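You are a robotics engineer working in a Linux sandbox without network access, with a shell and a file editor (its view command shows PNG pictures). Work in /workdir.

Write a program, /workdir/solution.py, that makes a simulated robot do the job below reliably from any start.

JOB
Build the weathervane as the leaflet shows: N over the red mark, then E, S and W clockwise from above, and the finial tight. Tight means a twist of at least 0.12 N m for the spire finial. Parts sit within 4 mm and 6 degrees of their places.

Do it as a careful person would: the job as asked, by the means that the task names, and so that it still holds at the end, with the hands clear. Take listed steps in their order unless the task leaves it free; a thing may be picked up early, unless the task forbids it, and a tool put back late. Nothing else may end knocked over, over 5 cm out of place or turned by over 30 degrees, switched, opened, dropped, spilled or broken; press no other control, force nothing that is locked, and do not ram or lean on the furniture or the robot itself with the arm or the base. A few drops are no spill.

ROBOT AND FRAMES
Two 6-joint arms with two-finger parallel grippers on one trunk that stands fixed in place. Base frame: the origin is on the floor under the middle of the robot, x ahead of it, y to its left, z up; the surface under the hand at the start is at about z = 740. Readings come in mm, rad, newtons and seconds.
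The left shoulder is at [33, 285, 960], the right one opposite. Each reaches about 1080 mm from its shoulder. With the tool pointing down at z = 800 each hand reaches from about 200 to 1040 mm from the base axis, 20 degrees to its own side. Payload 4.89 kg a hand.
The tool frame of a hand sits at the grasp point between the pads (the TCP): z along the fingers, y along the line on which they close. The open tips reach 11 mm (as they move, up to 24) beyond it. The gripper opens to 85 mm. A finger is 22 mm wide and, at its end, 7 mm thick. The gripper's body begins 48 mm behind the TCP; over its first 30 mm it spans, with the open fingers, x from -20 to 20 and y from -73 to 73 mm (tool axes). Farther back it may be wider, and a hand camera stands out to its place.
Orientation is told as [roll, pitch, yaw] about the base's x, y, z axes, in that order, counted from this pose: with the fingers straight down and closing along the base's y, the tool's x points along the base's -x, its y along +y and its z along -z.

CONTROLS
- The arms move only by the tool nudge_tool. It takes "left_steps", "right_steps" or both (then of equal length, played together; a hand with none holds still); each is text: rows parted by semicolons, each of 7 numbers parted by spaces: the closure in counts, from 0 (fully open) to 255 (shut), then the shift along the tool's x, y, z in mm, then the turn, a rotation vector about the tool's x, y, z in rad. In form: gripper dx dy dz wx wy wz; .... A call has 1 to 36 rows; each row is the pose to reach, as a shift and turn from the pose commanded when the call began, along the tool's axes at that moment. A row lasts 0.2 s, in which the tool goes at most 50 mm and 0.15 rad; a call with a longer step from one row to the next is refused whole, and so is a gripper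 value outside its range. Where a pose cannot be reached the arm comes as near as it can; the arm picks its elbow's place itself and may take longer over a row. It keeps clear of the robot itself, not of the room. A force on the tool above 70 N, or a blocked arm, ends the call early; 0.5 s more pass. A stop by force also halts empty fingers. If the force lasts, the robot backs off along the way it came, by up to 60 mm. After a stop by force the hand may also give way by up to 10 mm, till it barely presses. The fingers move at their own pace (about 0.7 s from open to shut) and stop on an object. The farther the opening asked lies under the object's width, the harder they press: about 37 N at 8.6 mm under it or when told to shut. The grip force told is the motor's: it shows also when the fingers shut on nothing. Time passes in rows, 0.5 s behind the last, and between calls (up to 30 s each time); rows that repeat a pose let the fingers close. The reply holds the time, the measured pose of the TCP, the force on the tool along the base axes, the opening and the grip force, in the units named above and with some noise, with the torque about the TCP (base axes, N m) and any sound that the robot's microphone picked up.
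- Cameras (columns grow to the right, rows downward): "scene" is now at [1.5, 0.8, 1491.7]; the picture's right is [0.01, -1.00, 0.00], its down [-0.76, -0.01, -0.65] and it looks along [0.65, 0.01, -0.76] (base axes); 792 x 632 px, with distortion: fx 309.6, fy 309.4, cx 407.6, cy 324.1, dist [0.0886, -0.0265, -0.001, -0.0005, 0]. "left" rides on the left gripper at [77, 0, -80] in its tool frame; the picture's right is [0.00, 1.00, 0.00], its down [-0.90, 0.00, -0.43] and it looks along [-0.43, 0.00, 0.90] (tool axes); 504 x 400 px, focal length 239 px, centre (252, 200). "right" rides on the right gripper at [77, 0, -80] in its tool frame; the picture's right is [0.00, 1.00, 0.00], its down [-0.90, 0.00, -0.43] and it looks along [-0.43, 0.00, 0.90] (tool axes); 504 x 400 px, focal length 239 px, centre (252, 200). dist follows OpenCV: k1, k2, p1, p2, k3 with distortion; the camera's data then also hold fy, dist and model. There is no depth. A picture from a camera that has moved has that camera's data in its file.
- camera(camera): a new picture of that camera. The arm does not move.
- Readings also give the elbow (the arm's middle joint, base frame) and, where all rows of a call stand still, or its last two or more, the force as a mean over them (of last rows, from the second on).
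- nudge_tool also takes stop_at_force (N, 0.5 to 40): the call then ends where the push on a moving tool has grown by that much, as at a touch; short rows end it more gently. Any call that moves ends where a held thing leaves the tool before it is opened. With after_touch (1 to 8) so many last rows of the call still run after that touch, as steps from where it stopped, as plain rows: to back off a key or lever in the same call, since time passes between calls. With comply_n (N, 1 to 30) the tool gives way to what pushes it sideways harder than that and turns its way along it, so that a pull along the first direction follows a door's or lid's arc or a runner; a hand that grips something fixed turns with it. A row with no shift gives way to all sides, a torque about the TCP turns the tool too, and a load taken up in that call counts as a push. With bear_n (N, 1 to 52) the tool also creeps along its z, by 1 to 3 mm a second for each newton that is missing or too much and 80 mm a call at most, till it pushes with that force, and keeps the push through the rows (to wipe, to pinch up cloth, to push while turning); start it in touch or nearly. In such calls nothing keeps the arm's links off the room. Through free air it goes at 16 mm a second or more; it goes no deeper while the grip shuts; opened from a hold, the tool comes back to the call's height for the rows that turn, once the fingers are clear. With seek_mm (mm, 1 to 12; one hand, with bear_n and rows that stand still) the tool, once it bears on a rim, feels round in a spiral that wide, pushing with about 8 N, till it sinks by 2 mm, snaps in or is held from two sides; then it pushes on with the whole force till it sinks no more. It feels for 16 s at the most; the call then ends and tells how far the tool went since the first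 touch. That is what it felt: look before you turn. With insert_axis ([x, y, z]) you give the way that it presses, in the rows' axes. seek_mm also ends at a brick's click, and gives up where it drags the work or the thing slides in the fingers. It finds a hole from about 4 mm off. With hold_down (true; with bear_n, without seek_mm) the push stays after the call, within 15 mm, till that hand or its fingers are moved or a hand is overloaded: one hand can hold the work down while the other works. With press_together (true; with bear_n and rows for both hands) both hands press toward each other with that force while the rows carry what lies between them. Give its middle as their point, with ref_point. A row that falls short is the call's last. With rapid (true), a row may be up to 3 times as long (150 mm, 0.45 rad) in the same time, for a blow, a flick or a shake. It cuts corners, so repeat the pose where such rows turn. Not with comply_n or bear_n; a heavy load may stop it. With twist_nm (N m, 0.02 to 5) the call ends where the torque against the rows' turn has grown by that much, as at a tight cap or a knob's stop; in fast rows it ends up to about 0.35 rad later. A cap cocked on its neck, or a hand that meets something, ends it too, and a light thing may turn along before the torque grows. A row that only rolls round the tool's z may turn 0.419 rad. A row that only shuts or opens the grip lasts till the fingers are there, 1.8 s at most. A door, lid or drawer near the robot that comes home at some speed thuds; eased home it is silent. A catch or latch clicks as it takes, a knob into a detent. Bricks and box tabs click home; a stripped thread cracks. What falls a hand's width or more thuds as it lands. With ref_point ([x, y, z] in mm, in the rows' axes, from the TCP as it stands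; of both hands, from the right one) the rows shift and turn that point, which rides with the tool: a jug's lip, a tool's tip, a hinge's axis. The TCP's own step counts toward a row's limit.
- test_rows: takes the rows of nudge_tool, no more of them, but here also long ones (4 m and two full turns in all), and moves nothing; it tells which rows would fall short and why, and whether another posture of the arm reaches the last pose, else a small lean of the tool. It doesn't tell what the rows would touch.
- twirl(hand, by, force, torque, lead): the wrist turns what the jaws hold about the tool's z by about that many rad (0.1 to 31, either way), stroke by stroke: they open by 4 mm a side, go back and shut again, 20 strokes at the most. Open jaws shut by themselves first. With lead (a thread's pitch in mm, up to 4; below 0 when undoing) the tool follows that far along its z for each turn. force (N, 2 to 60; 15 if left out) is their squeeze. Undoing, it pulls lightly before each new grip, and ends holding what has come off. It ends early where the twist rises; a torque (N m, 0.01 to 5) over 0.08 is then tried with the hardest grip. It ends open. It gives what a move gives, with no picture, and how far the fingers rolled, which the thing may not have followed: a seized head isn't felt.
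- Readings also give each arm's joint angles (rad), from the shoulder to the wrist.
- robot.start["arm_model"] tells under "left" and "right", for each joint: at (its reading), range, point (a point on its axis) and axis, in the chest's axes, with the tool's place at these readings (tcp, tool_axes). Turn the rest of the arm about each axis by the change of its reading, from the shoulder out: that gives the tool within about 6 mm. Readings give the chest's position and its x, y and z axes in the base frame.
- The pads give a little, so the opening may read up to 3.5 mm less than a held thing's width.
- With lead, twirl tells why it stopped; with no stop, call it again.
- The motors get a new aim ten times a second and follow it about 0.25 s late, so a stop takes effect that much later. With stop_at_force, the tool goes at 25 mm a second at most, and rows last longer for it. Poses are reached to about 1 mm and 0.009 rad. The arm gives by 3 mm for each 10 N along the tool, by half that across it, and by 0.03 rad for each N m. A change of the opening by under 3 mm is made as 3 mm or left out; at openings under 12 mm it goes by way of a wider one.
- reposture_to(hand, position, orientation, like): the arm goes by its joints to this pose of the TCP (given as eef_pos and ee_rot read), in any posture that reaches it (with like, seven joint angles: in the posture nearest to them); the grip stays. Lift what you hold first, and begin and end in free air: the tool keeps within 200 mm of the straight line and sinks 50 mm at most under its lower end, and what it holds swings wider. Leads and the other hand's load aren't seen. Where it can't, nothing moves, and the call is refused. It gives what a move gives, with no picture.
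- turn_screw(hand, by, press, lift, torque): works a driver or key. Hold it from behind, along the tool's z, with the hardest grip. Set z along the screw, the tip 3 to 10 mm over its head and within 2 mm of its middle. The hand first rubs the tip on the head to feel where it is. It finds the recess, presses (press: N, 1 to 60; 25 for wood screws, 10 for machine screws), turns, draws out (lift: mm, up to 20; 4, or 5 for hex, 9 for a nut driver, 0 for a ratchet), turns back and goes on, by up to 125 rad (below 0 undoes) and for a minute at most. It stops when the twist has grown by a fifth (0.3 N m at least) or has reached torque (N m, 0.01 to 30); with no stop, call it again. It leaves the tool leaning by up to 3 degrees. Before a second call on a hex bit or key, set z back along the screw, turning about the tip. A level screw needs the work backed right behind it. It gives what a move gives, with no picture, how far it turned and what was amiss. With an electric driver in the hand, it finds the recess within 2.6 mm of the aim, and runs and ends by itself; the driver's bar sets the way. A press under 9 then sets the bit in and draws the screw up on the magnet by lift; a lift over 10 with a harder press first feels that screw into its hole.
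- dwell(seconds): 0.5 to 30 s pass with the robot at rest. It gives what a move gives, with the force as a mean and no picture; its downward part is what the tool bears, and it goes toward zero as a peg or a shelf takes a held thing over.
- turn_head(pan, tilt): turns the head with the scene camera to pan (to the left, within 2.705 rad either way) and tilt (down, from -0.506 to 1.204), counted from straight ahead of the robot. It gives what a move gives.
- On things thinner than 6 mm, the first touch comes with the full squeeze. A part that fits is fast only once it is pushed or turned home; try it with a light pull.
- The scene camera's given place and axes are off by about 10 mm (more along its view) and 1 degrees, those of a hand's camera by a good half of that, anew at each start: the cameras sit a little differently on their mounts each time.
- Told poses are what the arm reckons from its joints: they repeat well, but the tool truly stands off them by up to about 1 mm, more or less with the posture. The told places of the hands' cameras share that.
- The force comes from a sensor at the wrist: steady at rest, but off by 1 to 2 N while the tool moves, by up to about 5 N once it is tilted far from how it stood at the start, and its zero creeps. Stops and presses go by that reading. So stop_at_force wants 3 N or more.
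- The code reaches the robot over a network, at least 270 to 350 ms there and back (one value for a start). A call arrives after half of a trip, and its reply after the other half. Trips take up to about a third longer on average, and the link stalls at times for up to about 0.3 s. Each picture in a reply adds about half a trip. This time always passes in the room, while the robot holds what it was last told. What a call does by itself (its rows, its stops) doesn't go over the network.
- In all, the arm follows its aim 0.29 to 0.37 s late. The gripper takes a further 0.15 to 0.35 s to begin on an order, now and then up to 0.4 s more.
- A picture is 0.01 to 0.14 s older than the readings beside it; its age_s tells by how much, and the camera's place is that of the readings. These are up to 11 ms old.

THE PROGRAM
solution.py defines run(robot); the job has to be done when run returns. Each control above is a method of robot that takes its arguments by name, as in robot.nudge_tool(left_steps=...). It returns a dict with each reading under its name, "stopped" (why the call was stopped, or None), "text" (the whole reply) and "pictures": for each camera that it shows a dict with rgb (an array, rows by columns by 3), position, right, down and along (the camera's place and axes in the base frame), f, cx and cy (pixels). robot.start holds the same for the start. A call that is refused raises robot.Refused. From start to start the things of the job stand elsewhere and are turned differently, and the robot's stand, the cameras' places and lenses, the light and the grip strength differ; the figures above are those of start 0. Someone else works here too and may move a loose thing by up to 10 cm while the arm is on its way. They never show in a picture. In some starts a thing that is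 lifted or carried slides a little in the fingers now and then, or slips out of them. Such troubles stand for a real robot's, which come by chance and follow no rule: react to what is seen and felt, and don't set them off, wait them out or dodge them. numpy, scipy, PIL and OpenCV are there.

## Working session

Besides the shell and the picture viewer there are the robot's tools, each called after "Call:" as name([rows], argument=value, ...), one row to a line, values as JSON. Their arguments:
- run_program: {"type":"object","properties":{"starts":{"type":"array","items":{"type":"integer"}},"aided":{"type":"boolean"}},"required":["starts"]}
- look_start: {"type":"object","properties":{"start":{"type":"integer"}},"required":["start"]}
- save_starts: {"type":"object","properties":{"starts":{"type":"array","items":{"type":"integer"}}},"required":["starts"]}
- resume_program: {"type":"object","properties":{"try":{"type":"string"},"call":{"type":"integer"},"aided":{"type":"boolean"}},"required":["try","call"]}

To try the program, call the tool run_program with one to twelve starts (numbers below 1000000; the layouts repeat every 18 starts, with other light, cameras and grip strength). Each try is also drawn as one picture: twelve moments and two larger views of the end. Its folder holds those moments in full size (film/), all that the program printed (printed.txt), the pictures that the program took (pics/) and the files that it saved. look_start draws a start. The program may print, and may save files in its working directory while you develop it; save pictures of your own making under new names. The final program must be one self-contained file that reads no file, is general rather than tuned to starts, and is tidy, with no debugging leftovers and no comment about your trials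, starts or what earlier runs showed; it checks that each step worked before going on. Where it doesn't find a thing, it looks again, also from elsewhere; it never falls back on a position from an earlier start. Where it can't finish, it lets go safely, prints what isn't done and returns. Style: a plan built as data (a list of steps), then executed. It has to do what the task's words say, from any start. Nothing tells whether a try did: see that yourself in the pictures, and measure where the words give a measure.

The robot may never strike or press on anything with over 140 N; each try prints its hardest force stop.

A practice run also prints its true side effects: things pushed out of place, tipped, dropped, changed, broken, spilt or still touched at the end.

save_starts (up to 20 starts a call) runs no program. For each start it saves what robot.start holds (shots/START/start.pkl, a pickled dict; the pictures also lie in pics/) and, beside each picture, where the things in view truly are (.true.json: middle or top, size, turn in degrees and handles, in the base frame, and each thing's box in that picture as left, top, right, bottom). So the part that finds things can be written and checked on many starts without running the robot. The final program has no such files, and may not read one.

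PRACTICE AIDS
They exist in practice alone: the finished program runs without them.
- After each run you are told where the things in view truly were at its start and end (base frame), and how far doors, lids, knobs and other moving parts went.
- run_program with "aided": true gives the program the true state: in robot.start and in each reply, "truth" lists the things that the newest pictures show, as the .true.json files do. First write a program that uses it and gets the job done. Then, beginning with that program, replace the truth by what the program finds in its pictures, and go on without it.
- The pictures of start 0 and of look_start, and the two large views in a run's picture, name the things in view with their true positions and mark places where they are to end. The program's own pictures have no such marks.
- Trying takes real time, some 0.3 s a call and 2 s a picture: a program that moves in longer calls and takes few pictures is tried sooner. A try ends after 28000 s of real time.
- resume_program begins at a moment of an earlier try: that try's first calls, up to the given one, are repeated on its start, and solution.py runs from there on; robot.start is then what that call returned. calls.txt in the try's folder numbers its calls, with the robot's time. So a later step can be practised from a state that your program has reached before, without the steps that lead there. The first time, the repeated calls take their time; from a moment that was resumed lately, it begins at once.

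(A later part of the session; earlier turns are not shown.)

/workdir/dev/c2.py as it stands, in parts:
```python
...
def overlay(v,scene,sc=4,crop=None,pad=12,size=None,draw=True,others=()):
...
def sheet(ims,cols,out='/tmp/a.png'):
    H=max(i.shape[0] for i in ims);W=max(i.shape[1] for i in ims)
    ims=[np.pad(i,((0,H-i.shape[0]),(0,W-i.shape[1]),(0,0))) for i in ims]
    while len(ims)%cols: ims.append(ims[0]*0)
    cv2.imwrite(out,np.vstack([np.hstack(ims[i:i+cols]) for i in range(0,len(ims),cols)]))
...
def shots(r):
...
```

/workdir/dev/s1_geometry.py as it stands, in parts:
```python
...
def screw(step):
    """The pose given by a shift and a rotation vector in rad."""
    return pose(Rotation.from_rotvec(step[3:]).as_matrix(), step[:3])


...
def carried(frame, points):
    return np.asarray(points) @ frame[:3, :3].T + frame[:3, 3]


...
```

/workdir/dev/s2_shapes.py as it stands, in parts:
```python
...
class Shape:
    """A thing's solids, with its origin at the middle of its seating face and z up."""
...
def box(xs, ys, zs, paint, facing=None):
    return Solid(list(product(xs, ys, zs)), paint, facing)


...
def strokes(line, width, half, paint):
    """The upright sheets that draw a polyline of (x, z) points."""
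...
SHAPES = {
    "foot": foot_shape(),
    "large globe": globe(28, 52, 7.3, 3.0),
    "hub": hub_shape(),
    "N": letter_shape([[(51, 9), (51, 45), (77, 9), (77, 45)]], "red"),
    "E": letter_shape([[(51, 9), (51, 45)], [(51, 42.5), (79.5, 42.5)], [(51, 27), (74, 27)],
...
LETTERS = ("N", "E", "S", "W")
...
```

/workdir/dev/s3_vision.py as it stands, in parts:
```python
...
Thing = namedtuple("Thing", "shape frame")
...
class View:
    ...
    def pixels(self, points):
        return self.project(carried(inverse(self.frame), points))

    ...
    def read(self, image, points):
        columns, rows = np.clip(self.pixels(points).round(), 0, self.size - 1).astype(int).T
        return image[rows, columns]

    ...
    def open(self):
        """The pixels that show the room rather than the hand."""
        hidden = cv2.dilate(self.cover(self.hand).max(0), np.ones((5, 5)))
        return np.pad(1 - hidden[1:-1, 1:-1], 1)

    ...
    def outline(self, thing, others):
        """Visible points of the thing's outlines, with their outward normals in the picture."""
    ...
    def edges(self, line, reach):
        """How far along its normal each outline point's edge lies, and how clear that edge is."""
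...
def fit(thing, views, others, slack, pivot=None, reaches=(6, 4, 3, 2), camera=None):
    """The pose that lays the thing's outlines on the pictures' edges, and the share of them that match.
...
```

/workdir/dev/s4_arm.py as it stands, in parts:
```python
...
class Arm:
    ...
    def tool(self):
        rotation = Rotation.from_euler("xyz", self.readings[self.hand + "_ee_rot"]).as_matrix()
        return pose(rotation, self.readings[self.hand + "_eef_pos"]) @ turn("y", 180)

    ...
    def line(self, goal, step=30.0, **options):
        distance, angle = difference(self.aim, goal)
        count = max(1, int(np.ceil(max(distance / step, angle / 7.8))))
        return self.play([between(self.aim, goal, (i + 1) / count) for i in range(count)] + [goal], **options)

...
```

View /workdir/runs/016_start5/film.png

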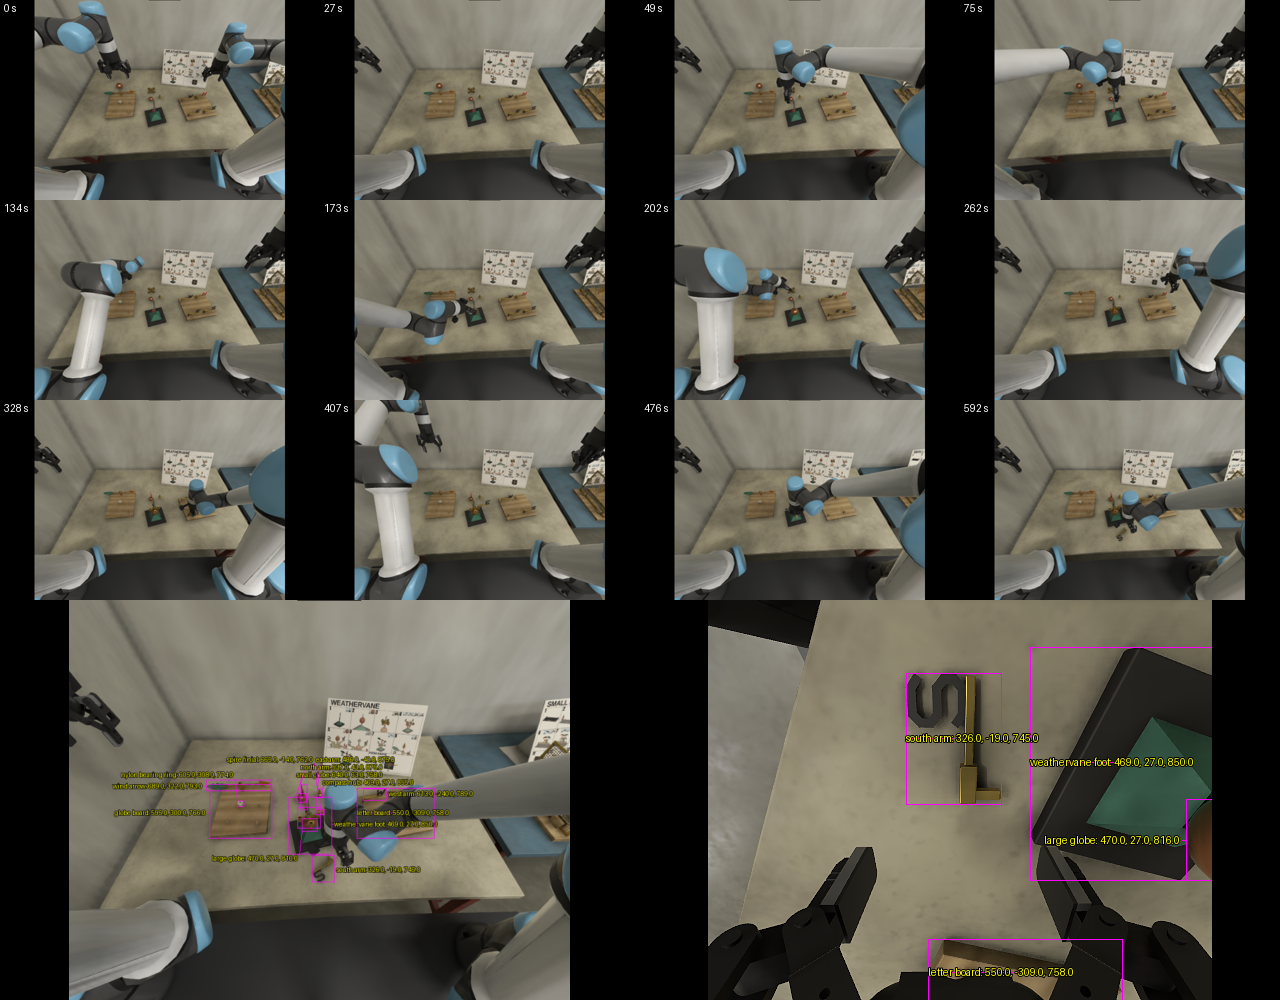

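```bash
cd /workdir/runs/016_start5 && ls . film | head -40; sed -n 1,3p calls.txt | cut -c1-300; grep -n "" calls.txt | sed -n 158,170p | cut -c1-260;  grep -n "" calls.txt | sed -n 196,222p | cut -c1-260; cat printed.txt | head
```

```text
.:
calls.txt
film
film.png
log.txt
pics
printed.txt
shots.pkl
solution.py

film:
00_0s.png
01_27s.png
02_49s.png
03_75s.png
04_134s.png
05_173s.png
06_202s.png
07_262s.png
08_328s.png
09_407s.png
10_476s.png
11_592s.png
1 2.0 s nudge_tool
2 3.7 s nudge_tool
3 4.0 s camera
158:158 366.9 s nudge_tool
159:159 367.2 s camera
160:160 369.1 s nudge_tool
161:161 372.6 s nudge_tool
162:162 372.9 s camera
163:163 376.6 s nudge_tool
164:164 376.9 s camera
165:165 379.7 s nudge_tool
166:166 381.2 s nudge_tool
167:167 381.5 s camera
168:168 385.1 s nudge_tool
169:169 386.8 s nudge_tool
170:170 389.4 s nudge_tool
196:196 446.0 s camera
197:197 451.5 s nudge_tool
198:198 455.6 s nudge_tool
199:199 455.9 s camera
200:200 457.7 s nudge_tool
201:201 462.9 s nudge_tool
202:202 463.2 s camera
203:203 465.0 s nudge_tool
204:204 466.3 s dwell
205:205 468.2 s nudge_tool
206:206 470.0 s nudge_tool
207:207 476.2 s nudge_tool
208:208 477.7 s nudge_tool
209:209 479.8 s nudge_tool
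210:210 482.9 s nudge_tool
211:211 484.8 s nudge_tool
212:212 490.3 s nudge_tool
213:213 495.2 s nudge_tool
214:214 495.5 s camera
215:215 498.8 s nudge_tool
216:216 499.1 s camera
217:217 502.7 s nudge_tool
218:218 503.0 s camera
219:219 505.7 s nudge_tool
220:220 506.0 s camera
221:221 508.7 s nudge_tool
222:222 509.0 s camera
Fitting the S: the part left the fingers
Fitting the S: the S is not where it was
Fitting the S: there is no grip for the S
Fitting the S: there is no grip for the S
Not done: the S could not be fitted
```

```bash
cd /workdir/dev && cat > t1.py <<'E'
exec(open('/workdir/dev/c2.py').read())
S=shots('016')
ims=[]
for i in (59,60,61,62):
    v=S[i]; ex=[(SHAPES['S'],v.tool@v.p['load'])] if v.p['load'] is not None else []
    ims.append(overlay(v,[(SHAPES[n],f) for n,f in v.frames.items()]+ex,2,(100,80,404,340),draw=False))
sheet(ims,2)
E
python t1.py
```

```text
(no output)
```

View /tmp/a.png

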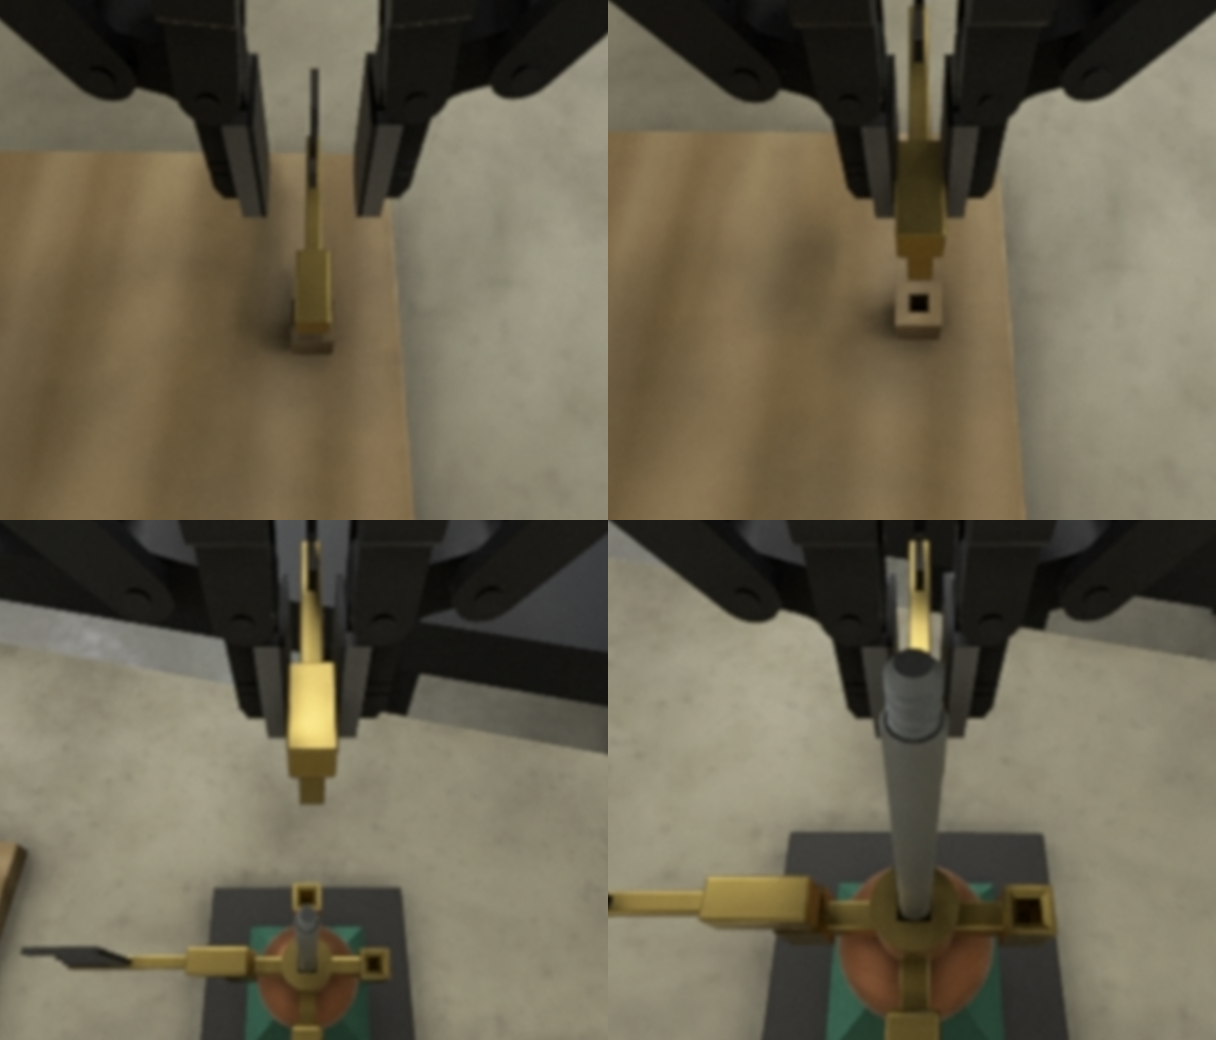

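```bash
cd /workdir/runs && for r in 009 010 011 012 013 014; do echo "== $r"; cat ${r}_start5/log.txt ${r}_start5/printed.txt 2>/dev/null | grep -n -i -E "left the|lost|move N|gap 1[12]" | head -8 | cut -c1-250; done; grep -n -A3 "in LETTERS:" 011_start5/solution.py | head -40
```

```text
== 009
== 010
== 011
66:[31] move N right 33.09 5.00 slant 15 0
68:[32] gap 11.90 [-0.2  0.4 -0.3 -0.   0.1 -0.2] [1.2 1.4 0.7]
83:stopped in row 5 (right hand): the held thing left the tool; the commanded pose is now the measured one [-0.2 -0.   0.3] [1.3 0.9 0.3]
== 012
5:[4] right stop row 2: the held thing left the tool [ 0.   0.  -0.1] [1.3 1.7 0.2]
== 013
== 014
1006:    if name in LETTERS:
1007-        return [pinch(abs(slant) / 3, (12, 0, 6), facing, slant, 12, 2.2) for facing in (0, 180) for slant in (0, 15)]
1008-    if name == "arrow":
1009-        return [pinch(abs(slant) / 3, (0, 0, 22), facing, slant, 17, 9) for facing in (0, 180) for slant in (0, 15)]
--
1202:        if name in LETTERS:
1203-            letter, frames = read_letter(self.bench.frames[name], views), self.bench.frames
1204-            if letter and letter != name:
1205-                frames[name], frames[letter] = frames[letter], frames[name]
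```

```bash
cd /workdir/dev && cat > t1.py <<'E'
exec(open('/workdir/dev/c2.py').read())
S=shots('016')
ims=[]
for i in (36,44,60,61):
    v=S[i]; n={36:'N',44:'E'}.get(i,'S'); L=S[i+1].p['load']; ex=[(SHAPES[n],v.tool@L)]
    ims.append(overlay(v,ex,6,(205,150,305,300),draw=True))
sheet(ims,4)
E
python t1.py; python - <<'E'
import cv2
a=cv2.imread('/tmp/a.png'); cv2.imwrite('/tmp/a.png',cv2.resize(a,None,fx=.7,fy=.7,interpolation=cv2.INTER_AREA))
E
```

```text
(no output)
```

View /tmp/a.png

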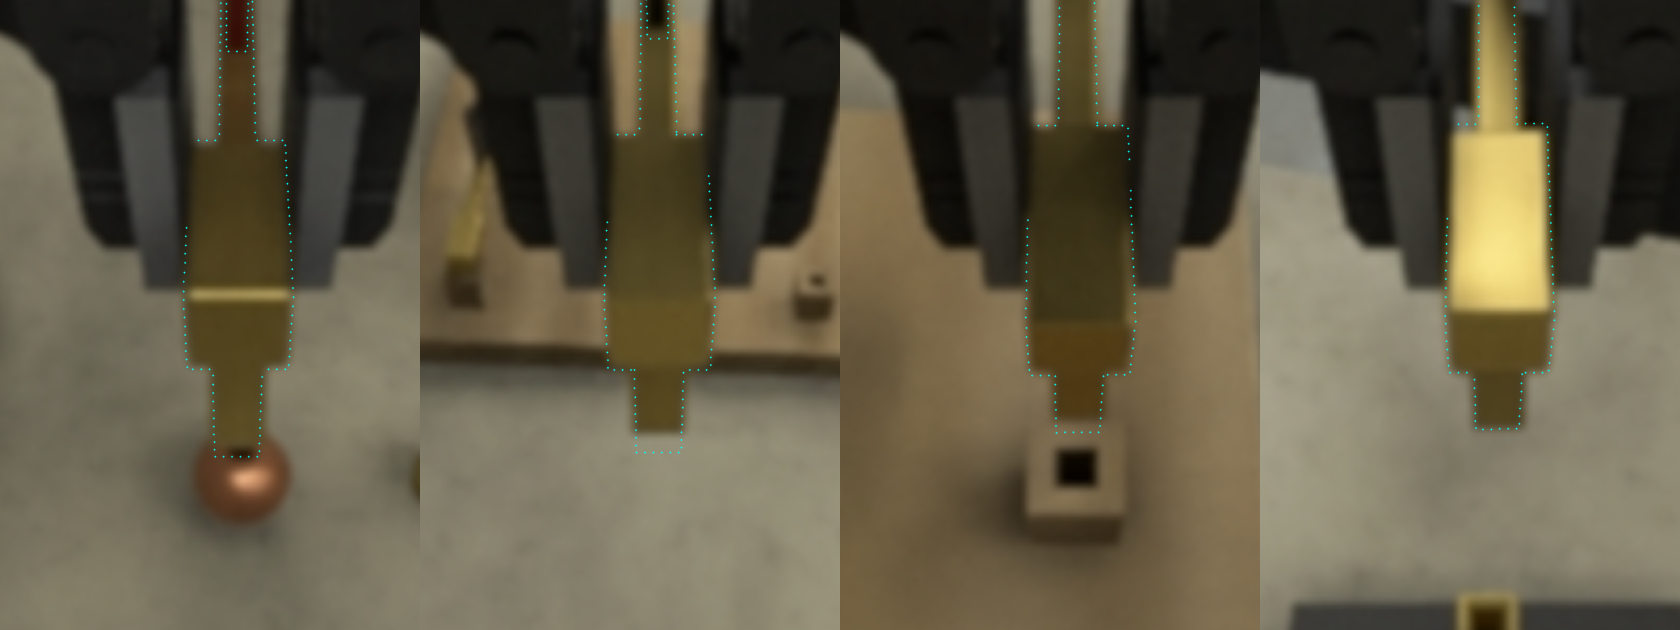

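```bash
cd /workdir/dev && cat > t1.py <<'E'
exec(open('/workdir/dev/c2.py').read())
S=shots('016')
f=S[73].frames['S']
ims=[]
for i in (71,72):
    v=S[i]
    ims.append(overlay(v,[(SHAPES['S'],f)],size=750,draw=True))
sheet(ims,2)
E
python t1.py
```

```text
(no output)
```

View /tmp/a.png

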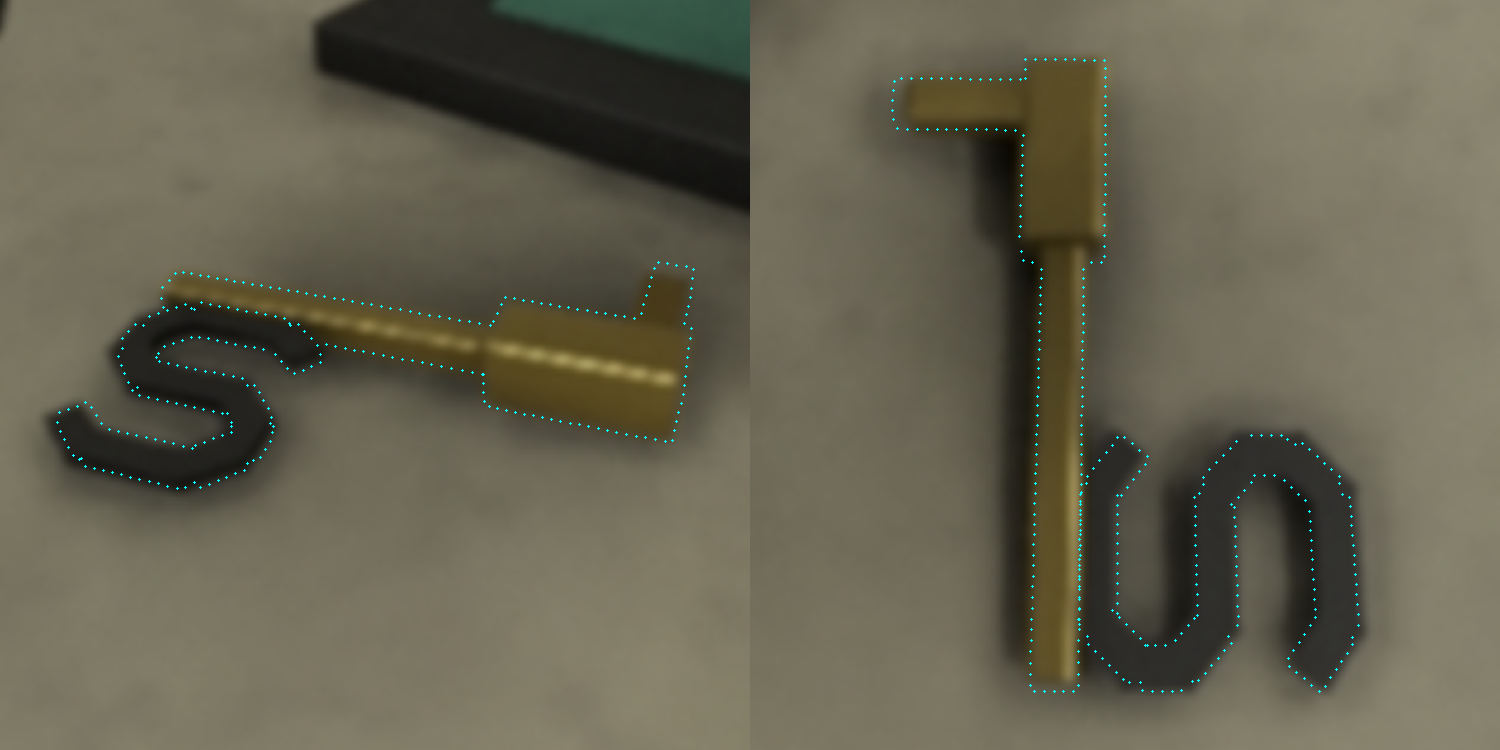

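```bash
cd /workdir/dev && cat > t1.py <<'E'
exec(open('/workdir/dev/c2.py').read())
S=shots('016')
f=S[73].frames['S']
V=[S[i] for i in (71,72,79,80)]
f,m=fit(Thing(SHAPES['S'],f),V,[],(5,5,5,8,8,8))
print(m,f)
# rectified view of the plane y=side
ims=[]
for v in (V[1],):
  for y in (-6,-3):
    y=y*np.sign(-(f[2,1]))
    xs=np.arange(-12,30,.05); zs=np.arange(-24,18,.05)
    P=np.stack(np.meshgrid(xs,[y],zs,indexing='ij'),3).reshape(-1,3)
    px=v.pixels(carried(f,P)).reshape(len(xs),len(zs),2).astype(np.float32)
    im=cv2.remap(v.smooth,px,None,cv2.INTER_CUBIC).clip(0,255).astype(np.uint8)[:,:,::-1].copy()
    im=cv2.convertScaleAbs(im,alpha=1.8)
    for x in range(-10,30,5): cv2.line(im,(0,int((x+12)*20)),(840,int((x+12)*20)),(255,255,0),1); cv2.putText(im,str(x),(0,int((x+12)*20)),0,.5,(255,255,255))
    for z in range(-20,20,5): cv2.line(im,(int((z+24)*20),0),(int((z+24)*20),840),(255,255,0),1); cv2.putText(im,str(z),(int((z+24)*20),15),0,.5,(255,255,255))
    ims.append(im)
sheet(ims,2)
E
python t1.py
```

```text
0.7330678563819353 [[ -0.5    0.04  -0.87 356.92]
 [  0.87  -0.04  -0.5  -43.51]
 [ -0.05  -1.    -0.02 747.13]
 [  0.     0.     0.     1.  ]]
```

View /tmp/a.png

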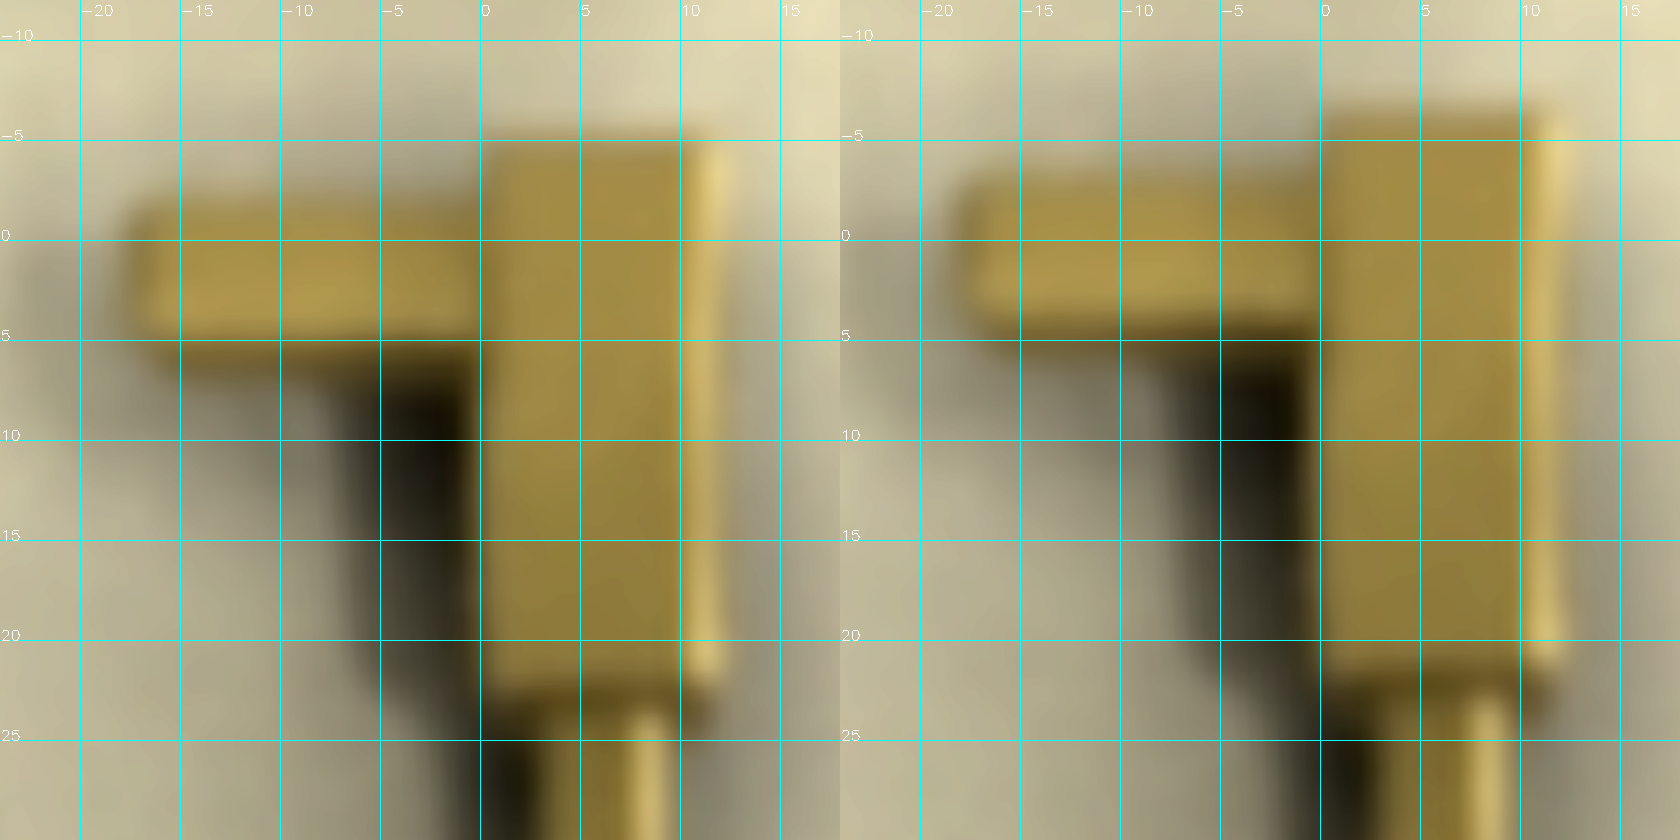

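```bash
cd /workdir/dev && cat > t1.py <<'E'
exec(open('/workdir/dev/c2.py').read())
S=shots('016')
for i in (30,72):
  for k,t in S[i].p['truth'].items():
    if i==30 or 'south' in k: print(k,{a:b for a,b in t.items() if a not in('name','box')})
for n in SHAPES: print(n,np.ptp(SHAPES[n].points,axis=0))
E
python t1.py
```

```text
weathervane foot {'centre': [469.0, 27.0, 850.0], 'size': [140.0, 140.0, 219.0], 'yaw': 13.0, 'tilt': 0, 'foot_top_z': [740.0, 959.0]}
large globe {'centre': [469.0, 27.0, 816.0], 'size': [56.0, 53.0, 52.0], 'yaw': -171.0, 'tilt': 0, 'foot_top_z': [790.0, 842.0]}
compass hub {'centre': [469.0, 27.0, 855.0], 'size': [77.0, 77.0, 26.0], 'yaw': 103.0, 'tilt': 0, 'foot_top_z': [842.0, 868.0]}
small globe {'centre': [640.0, 63.0, 758.0], 'size': [40.0, 38.0, 36.0], 'yaw': -95.0, 'tilt': 0, 'foot_top_z': [740.0, 776.0]}
nylon bearing ring {'centre': [605.0, 308.0, 774.0], 'size': [22.0, 21.0, 12.0], 'yaw': -88.0, 'tilt': 0, 'foot_top_z': [768.0, 780.0]}
wind arrow {'centre': [689.0, 322.0, 793.0], 'size': [260.0, 17.0, 41.0], 'yaw': -88.0, 'tilt': 2, 'foot_top_z': [767.0, 818.0]}
north arm {'centre': [636.0, -362.0, 789.0], 'size': [85.0, 12.0, 65.0], 'yaw': -79.0, 'tilt': 2, 'foot_top_z': [756.0, 823.0]}
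east arm {'centre': [465.0, -267.0, 789.0], 'size': [84.0, 12.0, 64.0], 'yaw': -79.0, 'tilt': 2, 'foot_top_z': [756.0, 823.0]}
south arm {'centre': [489.0, -390.0, 789.0], 'size': [85.0, 12.0, 65.0], 'yaw': -79.0, 'tilt': 2, 'foot_top_z': [756.0, 823.0]}
west arm {'centre': [613.0, -240.0, 789.0], 'size': [88.0, 12.0, 64.0], 'yaw': -79.0, 'tilt': 2, 'foot_top_z': [755.0, 822.0]}
spire finial {'centre': [665.0, -14.0, 762.0], 'size': [23.0, 23.0, 44.0], 'yaw': 160.0, 'tilt': 0, 'foot_top_z': [740.0, 784.0]}
letter board {'centre': [550.0, -310.0, 758.0], 'size': [240.0, 220.0, 36.0], 'yaw': -79.0, 'tilt': 0, 'foot_top_z': [740.0, 776.0]}
weathervane leaflet {'centre': [900.0, -260.0, 873.0], 'size': [420.0, 193.0, 265.0], 'yaw': -102.0, 'tilt': 0, 'foot_top_z': [740.0, 1005.0]}
globe board {'centre': [595.0, 300.0, 766.0], 'size': [205.0, 250.0, 52.0], 'yaw': -88.0, 'tilt': 0, 'foot_top_z': [740.0, 792.0]}
south arm {'centre': [326.0, -19.0, 745.0], 'size': [85.0, 12.0, 65.0], 'yaw': 119.0, 'tilt': 90, 'foot_top_z': [737.0, 753.0]}
foot [140.  140.  219.5]
large globe [56. 56. 52.]
hub [77. 77. 26.]
N [84.5  12.   66.46]
E [84.5 12.  65. ]
S [84.56 12.   65.  ]
W [87.44 12.   65.53]
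small globe [39.6 39.6 36. ]
ring [22. 22. 12.]
arrow [261.   17.   41.8]
finial [22.8 22.8 44. ]
globe board [205. 250.  38.]
letter board [240.  220.   35.8]
leaflet [420. 192. 265.]
```

```bash
cd /workdir/dev && cat > pf2.py <<'E'
exec(open('/workdir/dev/c2.py').read())
def pfit(make,theta,inst,prior=1.0,its=4):
    """make(name,theta)->Shape; inst: list of [name,frame,views,others]"""
    keys=list(theta); th0=np.array([theta[k] for k in keys],float); th=th0.copy()
    for it in range(its):
        H=np.eye(len(keys))/prior**2; g=(th0-th)/prior**2; ms=[]
        for I in inst:
            n,f,V,O=I[:4]; sh=make(n,dict(zip(keys,th))); f,m=fit(Thing(sh,f),V,O,(5,5,5,8,8,8),reaches=(4,3,2)); I[1]=f; ms.append(m)
            alt=[make(n,dict(zip(keys,th+.1*np.eye(len(keys))[k]))) for k in range(len(keys))]
            rows=[]
            for v in V:
                L=v.outline(Thing(sh,f),O)
                if not L: continue
                off,cl=v.edges(L,2.5)
                own=np.array([abs((L.points@s.planes[:,:3].T+s.planes[:,3]).max(1)) for s in sh.solids]).argmin(0)
                def d(P): return ((v.pixels(carried(f,P))-L.pixels)*L.normals).sum(1)
                J=[]
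                for a in alt:
                    D=np.zeros_like(L.points)
                    for k,(s,s2) in enumerate(zip(sh.solids,a.solids)):
                        A=np.linalg.lstsq(np.c_[s.points,np.ones(len(s.points))],s2.points-s.points,rcond=None)[0]; D[own==k]=np.c_[L.points[own==k],np.ones((own==k).sum())]@A
                    J.append(d(L.points+D)/.1)
                for k in range(6):
                    e=np.eye(6)[k]*(.1 if k<3 else .002); J.append(d(carried(screw(e),L.points))/.1)
                rows.append(np.c_[np.array(J).T,off,cl/(1+(off/.9)**2)])
            R=np.vstack(rows); J,r,w=R[:,:-2],R[:,-2],R[:,-1]; A=J.T@(J*w[:,None]); b=J.T@(w*r); K=len(keys)
            Pi=np.linalg.inv(A[K:,K:]+1e-3*np.eye(6)); H+=A[:K,:K]-A[:K,K:]@Pi@A[K:,:K]; g+=b[:K]-A[:K,K:]@Pi@b[K:]
        th+=np.linalg.solve(H,g); print('matched',np.mean(ms).round(3),flush=True)
    sd=np.sqrt(np.diag(np.linalg.inv(H)))
    print(' '.join('%s=%.2f(%.2f)'%x for x in zip(keys,th,sd))); return dict(zip(keys,th))
E
cat > t1.py <<'E'
exec(open('/workdir/dev/pf2.py').read())
LINES=dict(N=[[(51, 9), (51, 45), (77, 9), (77, 45)]],E=[[(51, 9), (51, 45)], [(51, 42.5), (79.5, 42.5)], [(51, 27), (74, 27)],[(51, 11.5), (79.5, 11.5)]],
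S=[[(78, 37.7), (72, 42.5), (56, 42.5), (51, 37), (51, 32), (56, 27), (72, 27),(77, 22), (77, 17), (72, 11.5), (56, 11.5), (50, 16.3)]],W=[[(48, 45), (55.8, 9), (64, 37), (72.2, 9), (80, 45)]])
def make(n,t):
    lines=[[(64+(x-64)*(1+t[n+'sx']/14)+t[n+'dx'],27+(z-27)*(1+t[n+'sz']/18)+t[n+'dz']) for x,z in l] for l in LINES[n]]
    return Shape([box((-5,t['b1']),(-t['by'],t['by']),(0,t['bz']),'brass'),box((t['p0'],t['p1']),(-t['py'],t['py']),(-t['pl'],0),'brass'),
      box((t['b1'],t['r1']),(-t['ry'],t['ry']),(t['rz0'],t['rz1']),'brass')]+[s for l in lines for s in strokes(l,t['w'],t['h'],'red' if n=='N' else 'dark')])
th=dict(b1=23,by=6,bz=12,p0=-3,p1=3,py=3,pl=18,r1=78.5,ry=2.4,rz0=3,rz1=9,w=5,h=1.5,**{n+k:0 for n in LETTERS for k in ('dx','dz','sx','sz')})
inst=[]
def add(S,n,idx,k):
    fr=S[k].frames; inst.append([n,fr[n],[S[i] for i in idx],[Thing(SHAPES[m],f) for m,f in fr.items() if m!=n]])
S=shots('016')
add(S,'N',(32,33,34),34);add(S,'E',(40,41,42),42);add(S,'S',(48,49,50),50);add(S,'S',(57,58,59),59);add(S,'S',(71,72),73);add(S,'S',(71,72),73);add(S,'S',(79,80),73);add(S,'N',(38,39),40);add(S,'E',(46,47),48)
S=shots('015_start5')
add(S,'N',(30,31,32),32);add(S,'E',(36,37,38),38);add(S,'S',(42,43,44),44);add(S,'W',(48,49,50),50)
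pfit(make,th,inst)
E
time python t1.py
```

```text
matched 0.824
matched 0.848
matched 0.845
matched 0.847
b1=22.47(0.09) by=6.05(0.03) bz=10.76(0.11) p0=-3.15(0.17) p1=3.81(0.19) py=2.88(0.31) pl=18.84(0.24) r1=78.68(0.11) ry=2.38(0.03) rz0=1.94(0.11) rz1=8.17(0.11) w=5.14(0.05) h=1.45(0.02) Ndx=0.11(0.11) Ndz=-1.11(0.17) Nsx=0.18(0.05) Nsz=-0.48(0.13) Edx=-0.55(0.13) Edz=-0.76(0.18) Esx=-0.32(0.07) Esz=0.92(0.10) Sdx=-0.16(0.09) Sdz=-0.71(0.12) Ssx=0.47(0.06) Ssz=0.86(0.06) Wdx=-0.34(0.17) Wdz=-0.89(0.27) Wsx=0.04(0.09) Wsz=-0.38(0.24)
real	0m12.018s
user	0m11.512s
sys	0m0.568s
```

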